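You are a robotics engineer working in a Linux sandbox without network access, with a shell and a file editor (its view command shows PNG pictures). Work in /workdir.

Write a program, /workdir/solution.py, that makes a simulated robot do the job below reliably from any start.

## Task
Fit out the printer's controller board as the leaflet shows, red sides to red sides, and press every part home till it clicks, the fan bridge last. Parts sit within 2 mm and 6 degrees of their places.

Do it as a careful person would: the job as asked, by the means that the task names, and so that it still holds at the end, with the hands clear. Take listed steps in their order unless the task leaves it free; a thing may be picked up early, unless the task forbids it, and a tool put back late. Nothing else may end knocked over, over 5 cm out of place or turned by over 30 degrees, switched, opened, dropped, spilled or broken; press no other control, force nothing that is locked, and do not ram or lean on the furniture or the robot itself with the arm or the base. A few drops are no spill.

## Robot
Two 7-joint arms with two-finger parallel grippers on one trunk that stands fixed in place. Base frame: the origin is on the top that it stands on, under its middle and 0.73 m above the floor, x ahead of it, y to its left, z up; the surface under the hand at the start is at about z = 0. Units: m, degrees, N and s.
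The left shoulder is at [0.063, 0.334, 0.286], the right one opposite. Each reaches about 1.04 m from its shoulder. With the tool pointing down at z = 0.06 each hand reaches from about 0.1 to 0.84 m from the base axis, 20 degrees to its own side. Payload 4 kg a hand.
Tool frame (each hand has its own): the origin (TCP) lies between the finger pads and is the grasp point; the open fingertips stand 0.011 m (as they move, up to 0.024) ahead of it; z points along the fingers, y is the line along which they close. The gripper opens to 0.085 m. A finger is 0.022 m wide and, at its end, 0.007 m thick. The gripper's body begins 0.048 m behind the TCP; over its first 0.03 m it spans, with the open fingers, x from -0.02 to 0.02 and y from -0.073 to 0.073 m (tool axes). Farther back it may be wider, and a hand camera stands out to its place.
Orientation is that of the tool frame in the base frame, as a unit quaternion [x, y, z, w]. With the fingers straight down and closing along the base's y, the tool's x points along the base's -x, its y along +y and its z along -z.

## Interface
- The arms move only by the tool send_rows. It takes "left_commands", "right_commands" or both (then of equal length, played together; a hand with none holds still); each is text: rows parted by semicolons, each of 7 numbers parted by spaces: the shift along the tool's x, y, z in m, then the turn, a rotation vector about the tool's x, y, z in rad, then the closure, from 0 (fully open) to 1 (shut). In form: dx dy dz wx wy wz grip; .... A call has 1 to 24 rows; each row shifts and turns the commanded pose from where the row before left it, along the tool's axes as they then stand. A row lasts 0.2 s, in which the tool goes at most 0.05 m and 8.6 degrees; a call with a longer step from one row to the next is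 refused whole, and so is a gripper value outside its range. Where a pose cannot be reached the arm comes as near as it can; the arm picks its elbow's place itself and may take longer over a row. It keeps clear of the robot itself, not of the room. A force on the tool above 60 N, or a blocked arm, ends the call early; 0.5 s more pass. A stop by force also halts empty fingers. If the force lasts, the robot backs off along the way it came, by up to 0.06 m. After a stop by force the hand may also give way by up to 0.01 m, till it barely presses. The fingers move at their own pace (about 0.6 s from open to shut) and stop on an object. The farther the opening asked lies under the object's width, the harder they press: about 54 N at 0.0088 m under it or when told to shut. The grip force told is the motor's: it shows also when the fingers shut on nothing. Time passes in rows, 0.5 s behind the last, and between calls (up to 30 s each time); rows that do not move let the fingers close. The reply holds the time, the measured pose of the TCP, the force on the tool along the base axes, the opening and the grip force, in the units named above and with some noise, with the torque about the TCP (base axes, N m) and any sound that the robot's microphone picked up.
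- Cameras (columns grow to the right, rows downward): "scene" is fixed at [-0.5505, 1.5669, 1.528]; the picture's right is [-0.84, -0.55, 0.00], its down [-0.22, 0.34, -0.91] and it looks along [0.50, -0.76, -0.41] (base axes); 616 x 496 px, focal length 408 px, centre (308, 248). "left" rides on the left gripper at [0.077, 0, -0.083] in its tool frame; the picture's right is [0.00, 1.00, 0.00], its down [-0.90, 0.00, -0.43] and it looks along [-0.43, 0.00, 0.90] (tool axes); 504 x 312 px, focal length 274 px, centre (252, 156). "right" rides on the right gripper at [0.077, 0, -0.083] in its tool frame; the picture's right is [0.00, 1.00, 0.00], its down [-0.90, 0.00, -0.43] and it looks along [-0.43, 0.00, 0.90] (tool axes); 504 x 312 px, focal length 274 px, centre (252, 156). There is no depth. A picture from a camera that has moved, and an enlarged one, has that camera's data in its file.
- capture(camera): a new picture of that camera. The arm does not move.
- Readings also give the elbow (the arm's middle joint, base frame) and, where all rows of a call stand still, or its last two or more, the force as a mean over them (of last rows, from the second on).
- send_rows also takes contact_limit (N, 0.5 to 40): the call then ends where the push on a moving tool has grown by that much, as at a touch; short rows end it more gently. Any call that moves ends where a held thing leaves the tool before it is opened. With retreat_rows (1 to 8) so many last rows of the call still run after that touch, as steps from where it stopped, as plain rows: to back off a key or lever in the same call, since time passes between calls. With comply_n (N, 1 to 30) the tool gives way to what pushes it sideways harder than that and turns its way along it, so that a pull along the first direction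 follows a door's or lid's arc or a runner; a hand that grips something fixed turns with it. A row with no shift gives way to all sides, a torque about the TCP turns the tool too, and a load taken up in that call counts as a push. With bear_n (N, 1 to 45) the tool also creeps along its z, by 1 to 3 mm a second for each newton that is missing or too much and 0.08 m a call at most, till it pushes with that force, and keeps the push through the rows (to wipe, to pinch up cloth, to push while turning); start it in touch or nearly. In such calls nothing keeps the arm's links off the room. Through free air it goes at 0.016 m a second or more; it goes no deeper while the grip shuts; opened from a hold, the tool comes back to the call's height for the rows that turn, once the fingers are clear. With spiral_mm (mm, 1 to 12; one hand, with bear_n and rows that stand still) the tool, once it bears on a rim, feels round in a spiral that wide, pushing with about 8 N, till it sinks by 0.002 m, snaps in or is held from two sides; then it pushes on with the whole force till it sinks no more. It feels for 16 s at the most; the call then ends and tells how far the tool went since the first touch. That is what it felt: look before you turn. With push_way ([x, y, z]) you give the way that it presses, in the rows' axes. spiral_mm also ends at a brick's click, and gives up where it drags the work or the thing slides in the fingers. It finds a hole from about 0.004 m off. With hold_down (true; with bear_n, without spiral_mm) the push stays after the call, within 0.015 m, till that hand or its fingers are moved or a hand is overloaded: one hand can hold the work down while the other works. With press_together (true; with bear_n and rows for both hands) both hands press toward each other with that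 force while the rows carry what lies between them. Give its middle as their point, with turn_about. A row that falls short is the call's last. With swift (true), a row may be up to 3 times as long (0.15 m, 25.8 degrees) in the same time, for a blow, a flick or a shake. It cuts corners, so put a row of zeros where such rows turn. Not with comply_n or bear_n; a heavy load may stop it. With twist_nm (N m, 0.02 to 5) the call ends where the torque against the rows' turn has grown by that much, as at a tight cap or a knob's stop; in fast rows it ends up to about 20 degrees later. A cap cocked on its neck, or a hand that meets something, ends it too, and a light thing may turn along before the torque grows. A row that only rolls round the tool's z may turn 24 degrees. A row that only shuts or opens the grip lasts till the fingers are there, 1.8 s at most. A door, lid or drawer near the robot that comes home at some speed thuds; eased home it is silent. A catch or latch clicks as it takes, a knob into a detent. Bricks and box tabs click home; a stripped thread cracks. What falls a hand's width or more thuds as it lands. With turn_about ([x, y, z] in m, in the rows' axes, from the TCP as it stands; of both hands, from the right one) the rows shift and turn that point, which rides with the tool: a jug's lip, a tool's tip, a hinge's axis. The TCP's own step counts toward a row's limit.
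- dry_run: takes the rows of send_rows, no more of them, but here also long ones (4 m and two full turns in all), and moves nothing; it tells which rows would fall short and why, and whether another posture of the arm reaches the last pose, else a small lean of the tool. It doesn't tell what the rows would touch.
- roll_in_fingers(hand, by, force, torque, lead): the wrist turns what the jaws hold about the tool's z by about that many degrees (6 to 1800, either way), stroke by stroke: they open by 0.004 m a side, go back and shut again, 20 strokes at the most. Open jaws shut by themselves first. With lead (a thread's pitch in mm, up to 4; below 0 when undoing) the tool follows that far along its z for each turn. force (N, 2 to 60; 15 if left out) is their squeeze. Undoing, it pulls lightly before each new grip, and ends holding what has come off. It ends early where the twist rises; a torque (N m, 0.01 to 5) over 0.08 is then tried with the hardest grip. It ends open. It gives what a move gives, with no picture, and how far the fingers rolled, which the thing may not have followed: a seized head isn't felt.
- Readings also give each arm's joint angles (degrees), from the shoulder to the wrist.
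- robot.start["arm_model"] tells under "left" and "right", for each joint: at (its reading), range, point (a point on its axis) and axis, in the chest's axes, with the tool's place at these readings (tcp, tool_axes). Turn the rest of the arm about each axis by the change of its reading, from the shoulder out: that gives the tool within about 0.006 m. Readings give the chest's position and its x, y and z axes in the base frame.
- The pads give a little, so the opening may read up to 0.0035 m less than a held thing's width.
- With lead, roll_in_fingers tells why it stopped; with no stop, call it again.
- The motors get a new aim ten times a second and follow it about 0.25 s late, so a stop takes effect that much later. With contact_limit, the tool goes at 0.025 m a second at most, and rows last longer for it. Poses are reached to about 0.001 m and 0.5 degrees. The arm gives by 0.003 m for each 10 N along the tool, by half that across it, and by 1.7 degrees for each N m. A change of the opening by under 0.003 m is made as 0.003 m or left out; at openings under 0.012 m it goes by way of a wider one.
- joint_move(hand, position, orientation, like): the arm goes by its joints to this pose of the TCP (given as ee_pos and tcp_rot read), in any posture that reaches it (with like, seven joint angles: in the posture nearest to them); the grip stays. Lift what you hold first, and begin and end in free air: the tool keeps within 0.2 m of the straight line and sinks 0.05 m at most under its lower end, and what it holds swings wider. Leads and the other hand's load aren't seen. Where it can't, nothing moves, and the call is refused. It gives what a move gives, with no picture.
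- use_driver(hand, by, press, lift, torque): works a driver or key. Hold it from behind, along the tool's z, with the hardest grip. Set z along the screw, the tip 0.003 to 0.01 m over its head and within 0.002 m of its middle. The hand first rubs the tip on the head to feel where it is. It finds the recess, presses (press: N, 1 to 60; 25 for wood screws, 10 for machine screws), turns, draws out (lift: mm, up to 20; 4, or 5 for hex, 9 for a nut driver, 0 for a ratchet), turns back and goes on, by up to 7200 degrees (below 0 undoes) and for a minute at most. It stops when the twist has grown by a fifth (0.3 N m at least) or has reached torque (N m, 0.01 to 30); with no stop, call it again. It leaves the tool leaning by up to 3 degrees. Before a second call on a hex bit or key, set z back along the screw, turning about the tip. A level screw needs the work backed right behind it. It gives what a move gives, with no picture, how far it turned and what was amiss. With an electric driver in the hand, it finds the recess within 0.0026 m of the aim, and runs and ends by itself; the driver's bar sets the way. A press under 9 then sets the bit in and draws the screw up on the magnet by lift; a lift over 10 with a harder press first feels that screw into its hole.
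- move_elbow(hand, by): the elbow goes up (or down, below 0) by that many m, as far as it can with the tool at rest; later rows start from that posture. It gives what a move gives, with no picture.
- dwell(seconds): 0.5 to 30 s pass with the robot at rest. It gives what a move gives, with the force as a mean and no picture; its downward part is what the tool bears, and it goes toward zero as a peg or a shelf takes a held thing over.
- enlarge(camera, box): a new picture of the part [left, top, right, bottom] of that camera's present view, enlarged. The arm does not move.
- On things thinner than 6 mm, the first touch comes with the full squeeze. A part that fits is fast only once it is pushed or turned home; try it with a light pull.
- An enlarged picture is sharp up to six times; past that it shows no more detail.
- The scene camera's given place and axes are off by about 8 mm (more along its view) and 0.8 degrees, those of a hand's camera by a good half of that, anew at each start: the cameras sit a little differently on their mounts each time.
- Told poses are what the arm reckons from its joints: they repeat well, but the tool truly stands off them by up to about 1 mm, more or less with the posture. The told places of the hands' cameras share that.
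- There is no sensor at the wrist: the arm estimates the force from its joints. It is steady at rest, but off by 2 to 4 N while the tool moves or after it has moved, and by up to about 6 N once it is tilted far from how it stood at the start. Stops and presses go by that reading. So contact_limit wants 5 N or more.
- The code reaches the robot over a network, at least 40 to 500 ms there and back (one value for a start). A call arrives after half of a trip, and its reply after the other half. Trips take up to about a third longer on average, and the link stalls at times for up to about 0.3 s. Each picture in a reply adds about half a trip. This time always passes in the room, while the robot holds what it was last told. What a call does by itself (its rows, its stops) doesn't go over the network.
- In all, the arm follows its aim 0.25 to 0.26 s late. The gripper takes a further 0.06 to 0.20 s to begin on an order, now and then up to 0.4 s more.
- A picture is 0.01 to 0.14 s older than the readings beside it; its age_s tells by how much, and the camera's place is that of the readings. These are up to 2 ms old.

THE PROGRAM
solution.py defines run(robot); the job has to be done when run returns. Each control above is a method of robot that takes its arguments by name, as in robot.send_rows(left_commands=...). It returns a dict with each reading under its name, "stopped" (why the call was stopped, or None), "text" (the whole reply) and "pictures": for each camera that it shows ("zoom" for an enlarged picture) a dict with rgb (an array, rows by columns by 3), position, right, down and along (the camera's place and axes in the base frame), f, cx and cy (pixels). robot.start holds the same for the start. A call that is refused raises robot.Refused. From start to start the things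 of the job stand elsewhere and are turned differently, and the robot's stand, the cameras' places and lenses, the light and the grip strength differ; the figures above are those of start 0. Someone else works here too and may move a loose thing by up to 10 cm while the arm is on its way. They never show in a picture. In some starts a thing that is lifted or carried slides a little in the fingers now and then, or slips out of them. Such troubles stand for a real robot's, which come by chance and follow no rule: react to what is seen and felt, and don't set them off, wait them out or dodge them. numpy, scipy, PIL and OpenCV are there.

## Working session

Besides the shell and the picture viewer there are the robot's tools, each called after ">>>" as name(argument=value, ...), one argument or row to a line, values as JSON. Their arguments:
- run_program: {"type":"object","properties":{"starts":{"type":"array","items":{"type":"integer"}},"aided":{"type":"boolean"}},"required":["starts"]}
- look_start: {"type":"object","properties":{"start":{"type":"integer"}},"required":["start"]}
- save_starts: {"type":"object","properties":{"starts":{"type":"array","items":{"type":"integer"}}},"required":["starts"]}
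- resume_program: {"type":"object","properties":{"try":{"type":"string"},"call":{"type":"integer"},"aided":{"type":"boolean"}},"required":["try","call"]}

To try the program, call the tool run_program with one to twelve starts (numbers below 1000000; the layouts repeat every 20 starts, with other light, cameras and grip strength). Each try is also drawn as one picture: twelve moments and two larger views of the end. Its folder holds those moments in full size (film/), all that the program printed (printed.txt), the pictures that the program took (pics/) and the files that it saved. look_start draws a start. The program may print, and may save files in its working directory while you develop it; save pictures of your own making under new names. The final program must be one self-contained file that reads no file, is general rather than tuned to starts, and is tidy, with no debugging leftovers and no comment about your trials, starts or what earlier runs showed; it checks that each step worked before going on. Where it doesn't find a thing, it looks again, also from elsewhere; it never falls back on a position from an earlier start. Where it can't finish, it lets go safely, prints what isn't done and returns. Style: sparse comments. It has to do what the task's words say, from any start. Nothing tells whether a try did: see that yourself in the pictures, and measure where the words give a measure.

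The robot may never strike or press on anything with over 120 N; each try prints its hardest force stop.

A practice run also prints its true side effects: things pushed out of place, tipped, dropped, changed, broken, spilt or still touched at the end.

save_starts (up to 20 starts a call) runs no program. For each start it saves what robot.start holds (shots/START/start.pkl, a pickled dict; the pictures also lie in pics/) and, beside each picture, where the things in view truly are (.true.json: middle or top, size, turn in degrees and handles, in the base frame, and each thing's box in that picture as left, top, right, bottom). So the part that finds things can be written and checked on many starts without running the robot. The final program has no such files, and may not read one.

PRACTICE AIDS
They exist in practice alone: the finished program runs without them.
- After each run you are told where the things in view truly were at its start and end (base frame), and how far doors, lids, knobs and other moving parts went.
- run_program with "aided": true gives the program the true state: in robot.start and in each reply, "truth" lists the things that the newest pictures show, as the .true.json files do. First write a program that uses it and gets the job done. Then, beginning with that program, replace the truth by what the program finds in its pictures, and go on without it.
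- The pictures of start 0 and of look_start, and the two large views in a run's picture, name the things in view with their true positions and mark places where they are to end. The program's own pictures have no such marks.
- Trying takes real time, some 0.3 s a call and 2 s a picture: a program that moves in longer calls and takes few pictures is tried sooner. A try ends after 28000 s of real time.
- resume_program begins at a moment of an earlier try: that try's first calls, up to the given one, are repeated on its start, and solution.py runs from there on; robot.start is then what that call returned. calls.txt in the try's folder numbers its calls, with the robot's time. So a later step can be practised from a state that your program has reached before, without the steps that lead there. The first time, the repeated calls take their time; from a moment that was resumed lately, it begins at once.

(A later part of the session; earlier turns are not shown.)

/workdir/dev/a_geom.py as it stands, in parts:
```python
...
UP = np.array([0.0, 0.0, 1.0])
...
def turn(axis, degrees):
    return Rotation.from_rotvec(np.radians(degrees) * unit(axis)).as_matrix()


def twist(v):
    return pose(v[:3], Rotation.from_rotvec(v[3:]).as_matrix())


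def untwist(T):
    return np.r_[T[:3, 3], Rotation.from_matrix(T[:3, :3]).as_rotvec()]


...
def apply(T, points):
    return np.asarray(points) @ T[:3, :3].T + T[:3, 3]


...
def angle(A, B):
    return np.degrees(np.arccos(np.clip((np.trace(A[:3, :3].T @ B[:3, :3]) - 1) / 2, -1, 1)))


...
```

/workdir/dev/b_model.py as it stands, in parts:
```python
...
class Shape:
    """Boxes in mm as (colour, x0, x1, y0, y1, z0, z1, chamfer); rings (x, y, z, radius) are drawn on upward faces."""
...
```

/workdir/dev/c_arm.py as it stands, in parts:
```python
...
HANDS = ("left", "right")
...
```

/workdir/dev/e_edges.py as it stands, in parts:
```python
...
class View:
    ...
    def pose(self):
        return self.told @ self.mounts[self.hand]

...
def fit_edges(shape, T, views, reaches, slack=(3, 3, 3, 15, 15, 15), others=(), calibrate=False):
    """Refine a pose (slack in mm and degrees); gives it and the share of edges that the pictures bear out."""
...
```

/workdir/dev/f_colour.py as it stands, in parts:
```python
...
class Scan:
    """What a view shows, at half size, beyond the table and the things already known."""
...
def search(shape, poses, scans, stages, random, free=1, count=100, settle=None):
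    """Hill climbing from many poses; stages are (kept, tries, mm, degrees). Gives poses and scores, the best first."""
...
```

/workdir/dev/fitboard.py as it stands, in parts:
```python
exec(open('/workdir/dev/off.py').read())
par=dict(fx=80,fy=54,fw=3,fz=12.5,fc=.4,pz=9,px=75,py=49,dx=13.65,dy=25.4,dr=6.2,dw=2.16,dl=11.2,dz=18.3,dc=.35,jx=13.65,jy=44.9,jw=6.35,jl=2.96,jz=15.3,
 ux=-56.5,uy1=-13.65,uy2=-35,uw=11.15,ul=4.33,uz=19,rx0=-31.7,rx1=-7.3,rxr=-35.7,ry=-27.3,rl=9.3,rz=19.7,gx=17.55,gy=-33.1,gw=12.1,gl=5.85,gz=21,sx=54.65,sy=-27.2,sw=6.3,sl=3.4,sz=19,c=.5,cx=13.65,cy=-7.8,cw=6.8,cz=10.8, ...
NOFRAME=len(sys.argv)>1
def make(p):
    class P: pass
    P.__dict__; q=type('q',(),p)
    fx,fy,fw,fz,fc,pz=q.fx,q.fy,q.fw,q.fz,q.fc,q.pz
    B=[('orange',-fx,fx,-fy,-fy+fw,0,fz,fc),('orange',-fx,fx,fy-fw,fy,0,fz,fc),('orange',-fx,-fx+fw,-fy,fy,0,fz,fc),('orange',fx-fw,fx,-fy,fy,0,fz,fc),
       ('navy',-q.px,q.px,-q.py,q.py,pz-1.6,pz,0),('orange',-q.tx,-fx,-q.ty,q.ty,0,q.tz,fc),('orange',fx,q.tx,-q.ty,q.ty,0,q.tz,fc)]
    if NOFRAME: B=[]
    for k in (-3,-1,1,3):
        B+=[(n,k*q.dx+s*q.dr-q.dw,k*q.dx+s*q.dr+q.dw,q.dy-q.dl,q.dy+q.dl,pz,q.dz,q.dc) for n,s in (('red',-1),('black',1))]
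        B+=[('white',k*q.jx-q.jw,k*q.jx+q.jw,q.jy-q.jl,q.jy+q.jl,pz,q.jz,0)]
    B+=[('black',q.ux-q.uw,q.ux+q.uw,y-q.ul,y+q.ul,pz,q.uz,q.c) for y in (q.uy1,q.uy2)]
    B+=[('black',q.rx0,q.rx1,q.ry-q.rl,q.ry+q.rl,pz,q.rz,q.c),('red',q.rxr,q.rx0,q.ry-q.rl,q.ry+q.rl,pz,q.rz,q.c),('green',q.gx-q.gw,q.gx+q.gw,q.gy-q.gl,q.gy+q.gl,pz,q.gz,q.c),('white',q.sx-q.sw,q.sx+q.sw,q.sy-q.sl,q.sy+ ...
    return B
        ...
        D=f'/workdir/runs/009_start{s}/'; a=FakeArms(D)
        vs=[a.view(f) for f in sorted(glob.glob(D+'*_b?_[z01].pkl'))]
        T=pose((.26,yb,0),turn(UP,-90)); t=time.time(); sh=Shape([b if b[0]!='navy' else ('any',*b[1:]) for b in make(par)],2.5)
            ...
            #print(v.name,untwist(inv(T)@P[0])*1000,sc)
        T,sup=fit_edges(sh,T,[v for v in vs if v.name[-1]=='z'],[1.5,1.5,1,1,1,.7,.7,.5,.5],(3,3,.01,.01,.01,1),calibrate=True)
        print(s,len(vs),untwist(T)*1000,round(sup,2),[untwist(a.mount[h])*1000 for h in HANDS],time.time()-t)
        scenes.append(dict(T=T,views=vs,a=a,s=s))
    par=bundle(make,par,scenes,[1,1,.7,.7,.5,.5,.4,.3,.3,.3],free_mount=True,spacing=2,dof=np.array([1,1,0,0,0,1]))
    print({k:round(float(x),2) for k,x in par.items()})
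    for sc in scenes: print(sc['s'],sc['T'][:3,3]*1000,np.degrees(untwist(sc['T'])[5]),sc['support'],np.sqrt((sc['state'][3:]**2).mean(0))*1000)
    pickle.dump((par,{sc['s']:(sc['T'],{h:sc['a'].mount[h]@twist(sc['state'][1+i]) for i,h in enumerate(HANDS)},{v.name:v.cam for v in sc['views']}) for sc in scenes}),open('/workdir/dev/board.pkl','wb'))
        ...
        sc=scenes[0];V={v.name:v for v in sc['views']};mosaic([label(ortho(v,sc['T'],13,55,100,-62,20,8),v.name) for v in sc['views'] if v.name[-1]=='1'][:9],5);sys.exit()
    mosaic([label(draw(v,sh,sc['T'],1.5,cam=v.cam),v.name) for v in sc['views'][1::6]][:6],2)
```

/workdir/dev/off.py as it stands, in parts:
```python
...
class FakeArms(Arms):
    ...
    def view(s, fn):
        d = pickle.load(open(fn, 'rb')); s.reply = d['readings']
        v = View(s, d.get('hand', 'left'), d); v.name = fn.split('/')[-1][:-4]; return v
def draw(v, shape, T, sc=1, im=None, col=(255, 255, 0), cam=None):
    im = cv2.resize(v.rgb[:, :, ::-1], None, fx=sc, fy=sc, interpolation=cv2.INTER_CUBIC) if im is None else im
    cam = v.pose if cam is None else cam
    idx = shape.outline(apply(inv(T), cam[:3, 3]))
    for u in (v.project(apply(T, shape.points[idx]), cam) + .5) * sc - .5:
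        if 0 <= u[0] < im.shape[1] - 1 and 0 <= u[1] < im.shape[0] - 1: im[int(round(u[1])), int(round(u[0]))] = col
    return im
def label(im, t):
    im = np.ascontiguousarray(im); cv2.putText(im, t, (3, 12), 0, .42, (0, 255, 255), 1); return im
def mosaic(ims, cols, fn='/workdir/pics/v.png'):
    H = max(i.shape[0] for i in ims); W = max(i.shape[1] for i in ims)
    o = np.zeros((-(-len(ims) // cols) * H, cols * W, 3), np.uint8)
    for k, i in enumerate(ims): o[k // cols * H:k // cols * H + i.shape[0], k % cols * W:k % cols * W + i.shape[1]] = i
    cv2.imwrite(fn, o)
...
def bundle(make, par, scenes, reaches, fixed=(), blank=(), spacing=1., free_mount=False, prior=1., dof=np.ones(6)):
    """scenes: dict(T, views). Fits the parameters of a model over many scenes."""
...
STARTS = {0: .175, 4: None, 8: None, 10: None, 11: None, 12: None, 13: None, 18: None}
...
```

View /workdir/pics/v.png

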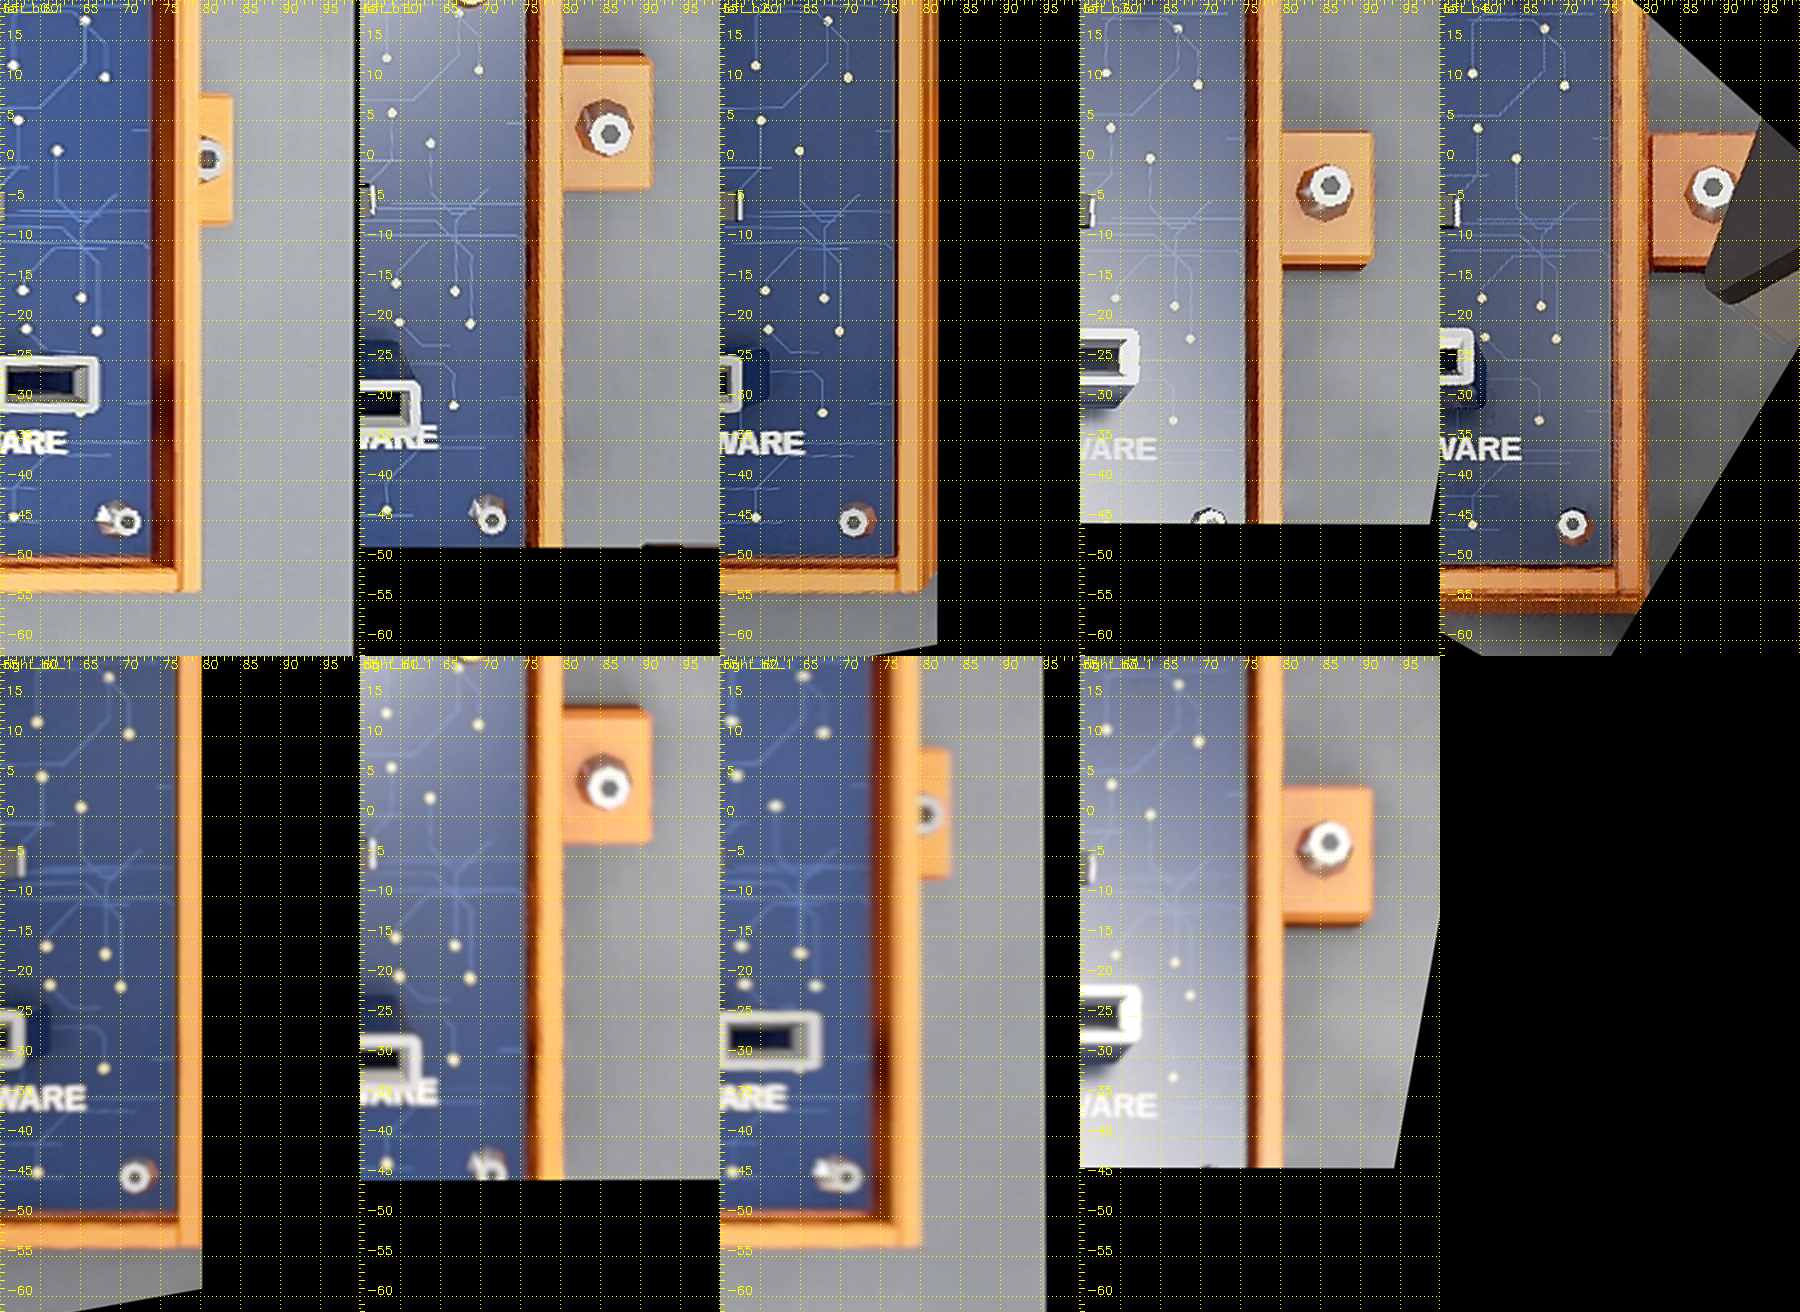

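```bash
cd /workdir && python3 - <<'E'
s=open('/workdir/dev/fitboard.py').read()
s=s.replace("'*_b?_[z01].pkl'))]","'*_b?_[z01].pkl')+glob.glob(D+'*_s?_t?.pkl'))]")
s=s.replace("np.sqrt((sc['state'][3:]**2).mean(0))*1000)","np.sqrt((sc['state'][3:]**2).mean(0))*1000,*[untwist(sc['a'].mount[h]@twist(sc['state'][1+i]))*1000 for i,h in enumerate(HANDS)])")
s=s.replace("[1,1,.7,.7,.5,.5,.4,.3,.3,.3]","[1.5,1.5,1,1,1,1,1,1,.7,.7,.7,.7,.5,.5,.5,.5,.4,.3,.3,.3]")
s=s.replace("    if NOFRAME:\n        sc=","    if 0:\n        sc=")
s=s.replace("sc['views'][1::6]][:6]","sc['views'][2::3] if '_b' in v.name][:6]")
open('/workdir/dev/fitboard.py','w').write(s)
E
python3 dev/fitboard.py 1 | tail -10
```

```text
median 0.1222292554429634 support 0.7679644204389245
{'fx': 80.0, 'fy': 54.0, 'fw': 3.0, 'fz': 12.5, 'fc': 0.4, 'pz': 10.8, 'px': 75.0, 'py': 49.0, 'dx': 13.91, 'dy': 26.08, 'dr': 6.32, 'dw': 2.09, 'dl': 11.32, 'dz': 20.13, 'dc': 0.22, 'jx': 13.91, 'jy': 45.94, 'jw': 6.53, 'jl': 3.09, 'jz': 16.92, 'ux': -57.52, 'uy1': -13.7, 'uy2': -35.56, 'uw': 11.34, 'ul': 4.42, 'uz': 20.74, 'rx0': -32.26, 'rx1': -7.37, 'rxr': -36.19, 'ry': -27.6, 'rl': 9.47, 'rz': 21.47, 'gx': 17.94, 'gy': -33.56, 'gw': 12.34, 'gl': 5.94, 'gz': 22.84, 'sx': 55.7, 'sy': -27.63, 'sw': 6.4, 'sl': 3.48, 'sz': 21.05, 'c': 0.52, 'cx': 14.04, 'cy': -7.73, 'cw': 6.87, 'cz': 12.23, 'ty': 8.7, 'tx': 96.0, 'tz': 3.0}
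0 [259.967 174.924   0.001] -89.98890981915204 0.7435575994017437 [0.108 0.084 0.127 0.395 0.309 0.431] [ 0.925 -0.201 -3.945  3.895 -3.569  5.918] [ 2.942 -3.416  5.709 -7.102 -4.907 -0.034]
4 [259.381  74.821   0.001] -89.80409817790961 0.7677614091385001 [0.216 0.216 0.106 1.052 0.657 0.545] [ -1.386  -0.017   8.578  -0.765   2.079 -10.35 ] [ 6.076 -1.232  4.129 -9.835  0.04  -5.702]
8 [260.096 224.917   0.001] -90.08442324247508 0.7674391361905957 [0.132 0.184 0.175 0.654 0.496 0.453] [ 4.163  1.54   1.169  2.423 -2.841 -0.392] [-1.574  0.218 -2.679 -1.971  5.656  3.914]
10 [260.169 -25.288   0.   ] -90.03848142564344 0.756858341542943 [0.185 0.171 0.159 0.59  0.642 0.37 ] [ 4.263 -2.045 -4.611  5.203  8.178 -7.261] [-4.455 -2.088 -0.74   3.112  1.455  7.276]
11 [259.797 -25.348   0.001] -90.00044074904022 0.7699425182445825 [0.106 0.129 0.138 0.396 0.37  0.339] [ 1.39   2.042  5.452  1.074 -1.866 -4.302] [-1.093 -3.07   0.674  3.436  1.458  7.634]
12 [259.779  75.107   0.001] -89.99925494235973 0.789096342535245 [0.178 0.143 0.128 0.48  0.683 0.363] [ 1.51  -1.763  0.796  1.438  2.926 -1.495] [ 2.398 -1.551  0.647  8.078 -2.139 -3.279]
13 [259.828  75.263   0.001] -89.98729364544278 0.7907112585237673 [0.13  0.109 0.131 0.363 0.493 0.345] [-0.518 -3.216  6.887 -6.914 -4.673  1.186] [ 4.207 -4.682  0.07   7.498 -2.238 -4.953]
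18 [259.893 -24.548   0.   ] -89.96702879661652 0.7583487579340189 [0.111 0.126 0.164 0.488 0.36  0.326] [-1.084  4.545  5.9    0.813  5.79  -3.074] [ 6.872 -4.408  6.092 -2.118 -0.116  6.13 ]
```

View /workdir/pics/v.png

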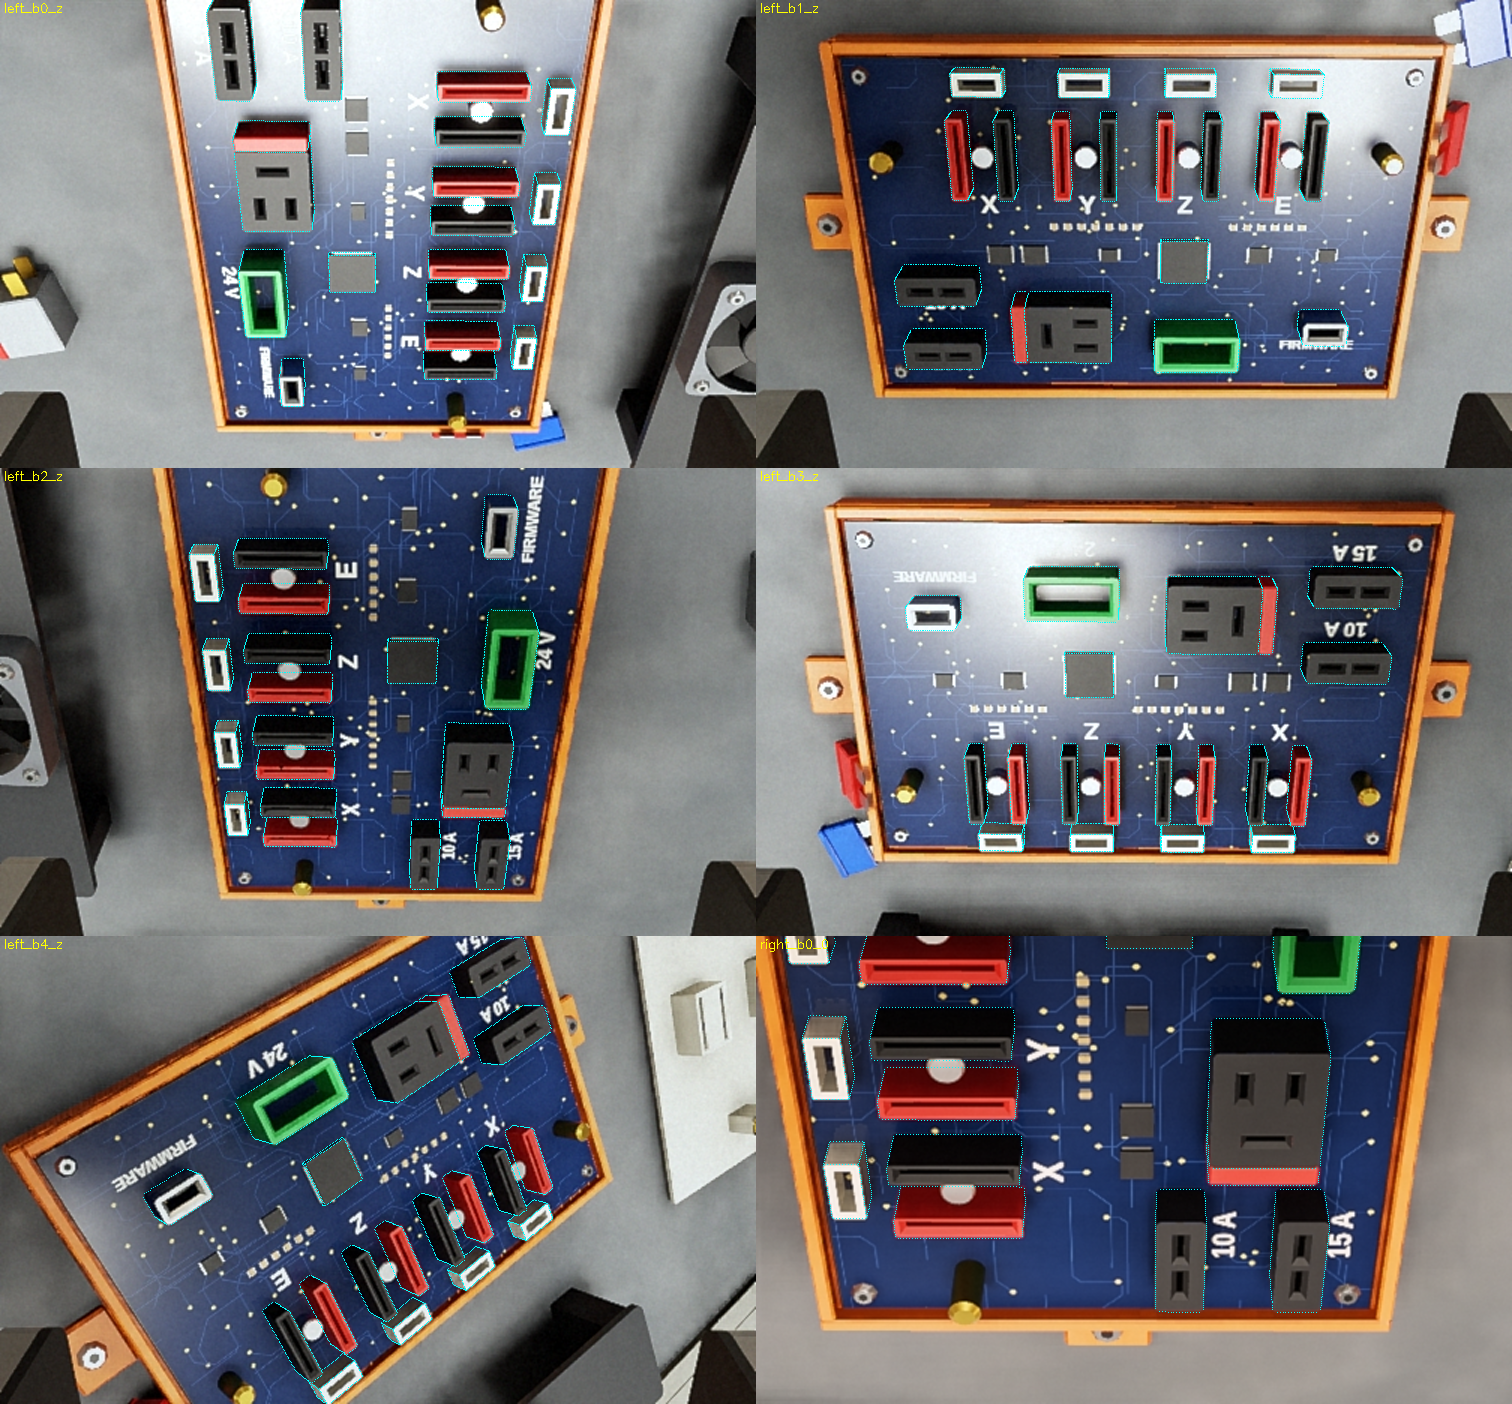

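```bash
cd /workdir && python3 - <<'E'
s=open('/workdir/dev/fitboard.py').read()
a=s.index('par=dict('); b=s.index('NOFRAME=')
s=s[:a]+'''par=dict(fx=82,fy=56,fw=3,fz=13,fc=.6,pz=10.8,px=77.5,py=51.5,dx=14,dy=26,dr=6.35,dw=2.1,dl=11.4,dz=20.2,dc=.25,jx=14,jy=46,jw=6.55,jl=3.1,jz=17,
 ux=-58,uy1=-14,uy2=-36,uw=11.4,ul=4.45,uz=20.8,rx0=-32.5,rx1=-7.5,rxr=-36.5,ry=-28,rl=9.5,rz=21.5,gx=18,gy=-34,gw=12.4,gl=6,gz=22.9,sx=56,sy=-28,sw=6.45,sl=3.5,sz=21.1,c=.5,cx=14,cy=-8,cw=7,cz=12.2,ty=8,tx=94,tz=3)
'''+s[b:]
s=s.replace("free_mount=True,","free_mount=True,fixed='dx dy dr jx jy ux uy1 uy2 ry gx gy sx sy'.split(),")
s=s.replace("[v for v in vs if v.name[-1]=='z'],[1.5","[v for v in vs if v.name[-1]=='z'],[1.5,1.5")
open('/workdir/dev/fitboard.py','w').write(s)
E
python3 dev/fitboard.py
```

```text
0 43 [  260.168   174.788     0.        0.012    -0.015 -1570.275] 0.63 [array([ 1.325, -2.193, -3.967, -3.452, -5.291,  4.978]), array([ 2.297, -0.726,  4.315,  5.17 , -2.381, -0.195])] 0.762991189956665
4 46 [  259.723    74.756     0.        0.001    -0.004 -1575.928] 0.59 [array([-1.729, -1.446,  6.619, -6.258,  3.511, -0.06 ]), array([ 6.37 ,  0.349,  3.236, -2.485, -0.679,  2.381])] 0.8594369888305664
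8 46 [  260.29    224.846     0.        0.008     0.004 -1575.888] 0.62 [array([ 4.67 ,  0.062,  1.048, -2.509, -5.197,  2.479]), array([-1.275,  1.463, -3.099,  4.485,  4.337,  7.496])] 0.8664886951446533
10 46 [  260.46    -25.395    -0.        0.007    -0.008 -1571.848] 0.61 [array([ 4.688, -3.585, -4.682, -0.784,  6.699, -6.806]), array([-4.604, -2.182, -1.005,  3.616,  2.317,  8.116])] 0.8335154056549072
11 46 [  260.051   -25.169     0.        0.007    -0.005 -1570.199] 0.62 [array([ 0.697,  2.505,  4.633,  7.033,  1.203, -3.412]), array([-0.743, -1.583, -0.077,  7.766,  0.157,  5.503])] 0.825608491897583
12 46 [  260.076    75.168     0.       -0.006    -0.025 -1571.942] 0.65 [array([ 1.839, -1.993,  0.307,  1.161,  1.18 , -0.03 ]), array([ 1.501, -3.343,  0.388,  1.235,  1.579, -0.809])] 0.784914493560791
13 46 [  260.1      75.171     0.       -0.007    -0.03  -1571.295] 0.63 [array([-0.953, -2.849,  5.477, -4.953, -3.037,  2.901]), array([ 3.757, -5.55 , -0.327,  4.753, -0.372, -3.201])] 0.7946889400482178
18 46 [  260.128   -24.629     0.        0.023     0.005 -1574.851] 0.6 [array([-0.259,  3.668,  5.484, -1.94 ,  2.203,  0.659]), array([ 8.924, -2.434,  4.187,  6.454, -9.266,  6.608])] 0.8145859241485596
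median 0.11394740526106091 support 0.7799358353763625
{'fx': 83.01, 'fy': 56.03, 'fw': 3.03, 'fz': 14.16, 'fc': 1.16, 'pz': 11.12, 'px': 78.85, 'py': 51.88, 'dx': 14.0, 'dy': 26.0, 'dr': 6.35, 'dw': 2.2, 'dl': 11.39, 'dz': 20.22, 'dc': 0.21, 'jx': 14.0, 'jy': 46.0, 'jw': 6.61, 'jl': 3.12, 'jz': 17.09, 'ux': -58.0, 'uy1': -14.0, 'uy2': -36.0, 'uw': 11.38, 'ul': 4.45, 'uz': 20.75, 'rx0': -32.56, 'rx1': -7.49, 'rxr': -36.49, 'ry': -28.0, 'rl': 9.52, 'rz': 21.44, 'gx': 18.0, 'gy': -34.0, 'gw': 12.42, 'gl': 5.98, 'gz': 22.81, 'sx': 56.0, 'sy': -28.0, 'sw': 6.37, 'sl': 3.5, 'sz': 21.09, 'c': 0.33, 'cx': 14.03, 'cy': -8.02, 'cw': 6.91, 'cz': 12.32, 'ty': 8.41, 'tx': 95.21, 'tz': 5.04}
0 [260.265 174.802   0.   ] -89.95809987922377 0.7492513787265046 [0.131 0.272 0.173 1.502 0.402 0.591] [ 0.987  0.203 -5.823  4.982 -3.835  5.5  ] [ 3.114 -2.793  4.007 -1.78  -5.622 -0.751]
4 [259.633  74.712   0.001] -90.15527049287734 0.7840255629731098 [0.204 0.188 0.146 1.012 0.815 0.313] [-1.039  0.682  6.826  2.412  0.745 -4.106] [ 6.573 -0.531  2.453 -6.223 -1.633  0.383]
8 [260.263 224.781   0.001] -90.1738850034417 0.7760124314698842 [0.155 0.208 0.181 1.073 0.568 0.438] [ 4.326  1.93  -0.631  3.465 -3.369  1.259] [-1.581  1.058 -4.477  2.33   5.519  6.096]
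10 [260.443 -25.357   0.   ] -90.0632103687553 0.7399272849650549 [0.232 0.179 0.205 0.566 0.905 0.25 ] [ 4.434 -1.893 -6.463  5.438  7.649 -6.645] [-4.478 -1.634 -2.523  4.569  1.278  7.781]
11 [259.898 -25.458   0.001] -89.89059914414543 0.7828361257098636 [0.164 0.246 0.179 1.173 0.738 0.384] [ 1.308  2.661  3.765  3.833 -1.801 -6.264] [-1.318 -2.75  -1.075  5.08   1.966  5.894]
12 [260.087  75.068   0.001] -90.09614792682197 0.8128675963830457 [0.145 0.152 0.165 0.619 0.524 0.237] [ 2.043 -1.456 -1.042  2.232  0.415 -0.182] [ 2.356 -1.163 -1.103  9.183 -2.077 -1.172]
13 [260.134  75.127   0.001] -90.00037196109373 0.8087752989401626 [0.113 0.136 0.189 0.57  0.428 0.25 ] [-0.399 -2.756  5.104 -5.558 -5.134  1.43 ] [ 4.154 -4.279 -1.599  8.934 -2.283 -4.224]
18 [260.145 -24.686   0.   ] -90.0074970007417 0.7857910038432742 [0.134 0.153 0.243 0.649 0.436 0.3  ] [-0.911  5.042  4.115  2.201  5.131 -2.411] [ 7.1   -4.076  4.511 -0.95  -1.051  6.813]
```

View /workdir/pics/v.png

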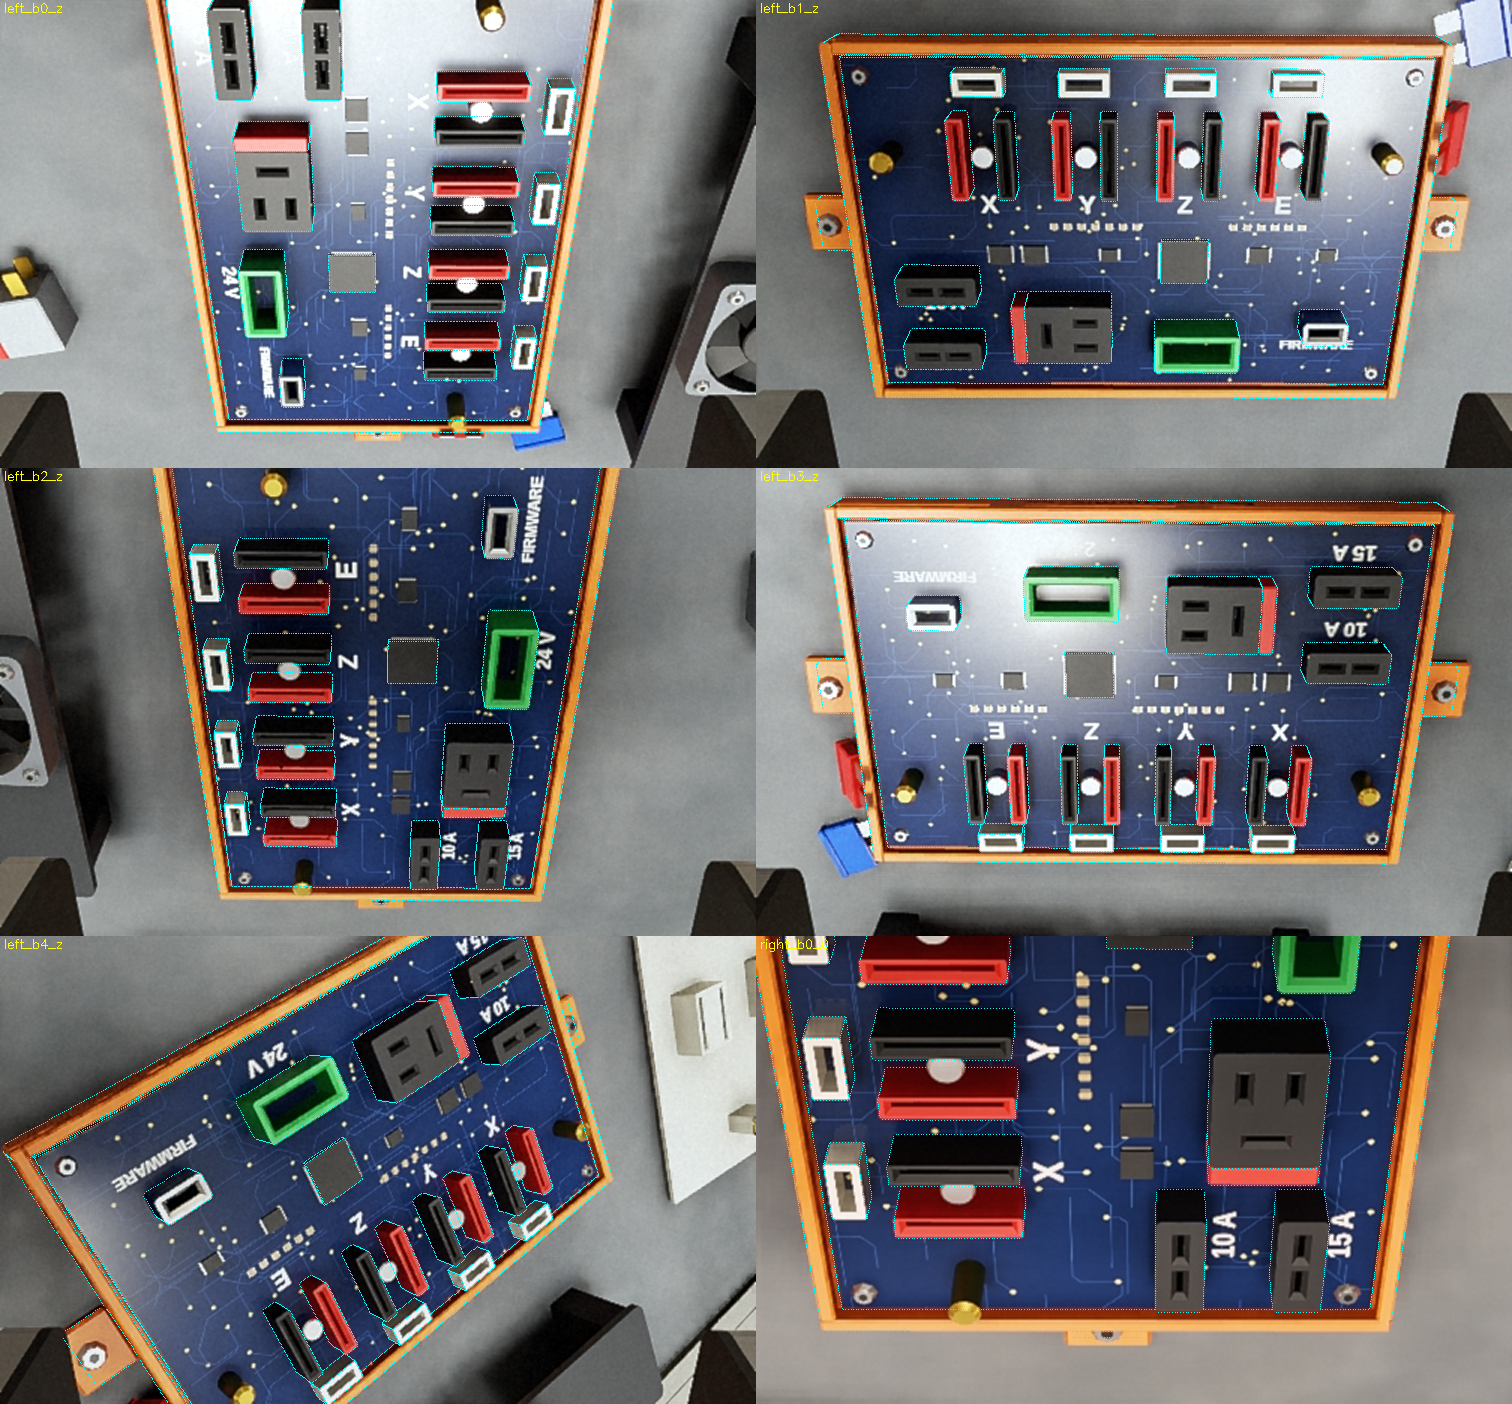

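```bash
cd /workdir && cat > dev/fitparts.py <<'E'
exec(open('/workdir/dev/off.py').read())
_,CAL=pickle.load(open('/workdir/dev/board.pkl','rb'))
def ns(p): return type('q',(),p)
def driver(p,sink='blue',pcb='purple'):
    q=ns(p)
    B=[(pcb,-q.px,q.px,-q.py,q.py,q.z1,q.z2,0)]
    for s,c in ((-1,'red'),(1,'black')):
        B+=[(c,s*6.35-q.hw,s*6.35+q.hw,-q.hl,q.hl,q.z0,q.z1,0)]
        B+=[('gold',s*6.35-.32,s*6.35+.32,(k-3.5)*2.54-.32,(k-3.5)*2.54+.32,0,q.z0,0) for k in range(8)]
    B+=[(sink,-q.sx,q.sx,q.sy0,q.sy1,q.z2,q.z3,0)]
    for k in range(4):
        c=(k-1.5)/1.5*(q.sx-q.fw); B+=[(sink,c-q.fw,c+q.fw,q.sy0,q.sy1,q.z3,q.z4,0)]
    return B
def relay(p):
    q=ns(p)
    return [('grey',q.xm,q.x1,-q.y,q.y,q.z0,q.z1,q.c),('red',q.x0,q.xm,-q.y,q.y,q.z0,q.z1,q.c),('gold',q.bx-q.t,q.bx+q.t,-q.bw,q.bw,0,q.z0,0)]+[('gold',q.cx-q.cw,q.cx+q.cw,s*q.cy-q.t,s*q.cy+q.t,0,q.z0,0) for s in (-1,1)]
def fuse(p,c='red'):
    q=ns(p)
    return [(c,-q.x,q.x,-q.y,q.y,q.z0,q.z1,0),(c,-q.cx,q.cx,-q.cy,q.cy,q.z1,q.z2,0)]+[('metal',s*q.bx-q.bw,s*q.bx+q.bw,-q.t,q.t,0,q.z0,0) for s in (-1,1)]
def plug(p):
    q=ns(p)
    return [('green',-q.x,q.x,-q.y,q.y,q.z0,q.z1,q.c),('green',-q.nx,q.nx,q.ny0,q.ny1,0,q.z0,0)]
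def stick(p):
    q=ns(p)
    return [('gold',-q.x,q.x,-q.y,q.y,q.z0,q.z1,q.c),('metal',-q.nx,q.nx,-q.ny,q.ny,0,q.z0,0)]
M={'driver':(driver,dict(px=7.6,py=10.15,z0=8,z1=10.5,z2=12.1,z3=13.5,z4=22,hw=1.25,hl=10.15,sx=4.8,sy0=-7,sy1=7,fw=.5)),
 'relay':(relay,dict(x0=-11,xm=-8,x1=11,y=8,z0=8,z1=30,c=.6,bx=-6,bw=3.15,t=.4,cx=5.1,cw=2.5,cy=4)),
 'fuse':(fuse,dict(x=9,y=2,z0=6.5,z1=16.7,z2=18.5,cx=9.5,cy=2.5,bx=4.5,bw=2.6,t=.4)),
 'plug':(plug,dict(x=10.5,y=7,z0=10,z1=22,c=.5,nx=10,ny0=-3.7,ny1=3.7)),
 'stick':(stick,dict(x=8,y=4,z0=9,z1=37,c=1.5,nx=4.2,ny=1.3))}
def boxes(name,p):
    k=[k for k in M if k in name][0]
    if 'gold' in name: return driver(p,'gold','green')
    if name=='blue fuse': return fuse(p,'blue')
    return M[k][0](p)
if __name__=='__main__':
    k=sys.argv[1]; make,par=M[k]; scenes=[]; rng=np.random.default_rng(0)
    for s in STARTS:
        D=f'/workdir/runs/009_start{s}/'; a=FakeArms(D,CAL[s][1])
        for t in pickle.load(open(D+'truth.pkl','rb')):
            if k not in t['name'] or 'holder' in t['name']: continue
            vs=[a.view(f) for f in sorted(glob.glob(D+f"*_c{t['id']}_?.pkl"))]
            if len(vs)<2: continue
            sh=Shape(boxes(t['name'],par),.7); t0=time.time()
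            P=np.tile(np.eye(4),(1500,1,1)); P[:,:3,:3]=Rotation.random(1500,random_state=1).as_matrix(); P[:,:3,3]=t['centre']-P[:,:3,:3]@sh.middle
            if k=='stick': P=pose(np.array(t['centre'])-sh.middle,turn(UP,t['yaw']))[None]
            P,sc=search(sh,P,[Scan(v) for v in vs],[(60,16,2,12),(30,24,1.6,8),(15,30,1,5),(8,30,.6,3),(4,40,.4,2)],rng)
            T,sup=fit_edges(sh,P[0],vs,[1.2,1,.8,.6,.5,.4,.3])
            print(s,t['name'],t['tilt'],round(np.degrees(np.arccos(T[2,2]))),((apply(T,sh.middle)-t['centre'])*1000).round(1),sc[0].round(),round(sup,2),round(angle(T,P[0]),1),round(time.time()-t0,2))
            scenes.append(dict(T=T,views=vs,s=s,name=t['name'],ok=abs(np.degrees(np.arccos(T[2,2]))-t['tilt'])<6))
    par=bundle(make,par,[s for s in scenes if s['ok']],[1.2,1,1,1,.7,.7,.7,.5,.5,.4,.3,.3,.25,.25],spacing=.7,fixed=sys.argv[2:])
    print({k:round(float(x),2) for k,x in par.items()})
    sh=Shape(make(par),.35); pickle.dump((par,[(s['s'],s['name'],s['T'],{v.name:getattr(v,'cam',v.pose) for v in s['views']}) for s in scenes]),open(f'/workdir/dev/{k}.pkl','wb'))
    mosaic([label(draw(v,sh,s['T'],cam=getattr(v,'cam',None))[16:296,112:392],f"{s['s']} {v.name}") for s in scenes for v in s['views']][:28],7)
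E
python3 dev/fitparts.py driver
```

```text
0 blue motor driver 100 99 [0.5 1.7 0.2] 168.0 0.65 3.6 0.19
0 blue motor driver 103 95 [-0.8 -0.2  0.9] 174.0 0.62 3.9 0.19
0 blue motor driver 103 94 [-1.5 -1.  -0. ] 141.0 0.51 2.8 0.18
0 gold motor driver 103 100 [-1.6  0.8  0.3] 177.0 0.48 4.4 0.18
4 blue motor driver 103 102 [ 1.4 -0.7 -0. ] 90.0 0.5 1.9 0.19
4 blue motor driver 103 92 [ 1.2  0.7 -0.7] 157.0 0.57 2.6 0.2
4 blue motor driver 103 103 [-1.9  0.3  0.4] 147.0 0.64 4.1 0.19
4 gold motor driver 103 93 [-0.7  0.2  0.3] 142.0 0.52 0.9 0.19
8 blue motor driver 103 101 [-0.6 -1.3  0.6] 111.0 0.47 1.4 0.18
8 blue motor driver 127 126 [1.  0.9 1.1] 121.0 0.71 2.6 0.19
8 gold motor driver 103 97 [ 1.6 -0.9  0.6] 143.0 0.5 2.5 0.19
8 blue motor driver 180 178 [ 0.1 -0.8  1.1] 6.0 0.79 4.9 0.19
10 blue motor driver 81 82 [-0.7  2.4 -1.5] 180.0 0.62 2.3 0.19
10 blue motor driver 103 90 [ 0.7  0.9 -2.2] -45.0 0.36 4.0 0.19
10 blue motor driver 103 90 [0.1 0.8 0.7] 138.0 0.52 1.6 0.2
10 gold motor driver 103 97 [0.  0.7 0.4] 181.0 0.51 0.3 0.19
11 blue motor driver 180 166 [-0.9 -0.6  1.5] -56.0 0.47 2.0 0.2
11 blue motor driver 180 177 [-1.2  0.4  0.2] 116.0 0.73 5.9 0.19
11 blue motor driver 103 92 [-0.3  0.1 -0.8] 59.0 0.47 2.8 0.19
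11 gold motor driver 103 92 [-1.9  0.3 -0.1] 40.0 0.55 6.2 0.18
12 blue motor driver 103 98 [-0.   1.3 -0.7] 130.0 0.54 0.8 0.2
12 blue motor driver 103 96 [-1.2  0.4  0.3] 143.0 0.63 4.4 0.19
12 gold motor driver 171 171 [-0.4 -0.6  1.4] 126.0 0.78 2.4 0.19
13 blue motor driver 103 91 [ 0.2  1.3 -1.4] 101.0 0.4 4.2 0.2
13 blue motor driver 103 102 [ 0.1  0.6 -1. ] 149.0 0.49 0.5 0.19
13 blue motor driver 0 4 [ 0.1  0.4 -2.3] 90.0 0.52 3.0 0.19
13 gold motor driver 103 103 [-1.7 -0.7  0.7] 46.0 0.61 2.7 0.2
18 blue motor driver 171 170 [-0.4  1.3  0.9] 44.0 0.47 5.1 0.21
18 blue motor driver 103 94 [-0.8 -0.8 -0.5] 193.0 0.48 2.2 0.22
18 gold motor driver 103 94 [-1.3  0.4 -0.5] 86.0 0.51 2.3 0.22
18 blue motor driver 103 103 [-1.3 -0.   0.8] 172.0 0.58 7.3 0.22
median 0.08476898256610944 support 0.7881040268350115
{'px': 7.58, 'py': 10.07, 'z0': 6.03, 'z1': 8.53, 'z2': 10.17, 'z3': 12.13, 'z4': 21.92, 'hw': 1.2, 'hl': 10.13, 'sx': 4.77, 'sy0': -5.97, 'sy1': 7.89, 'fw': 0.57}
```

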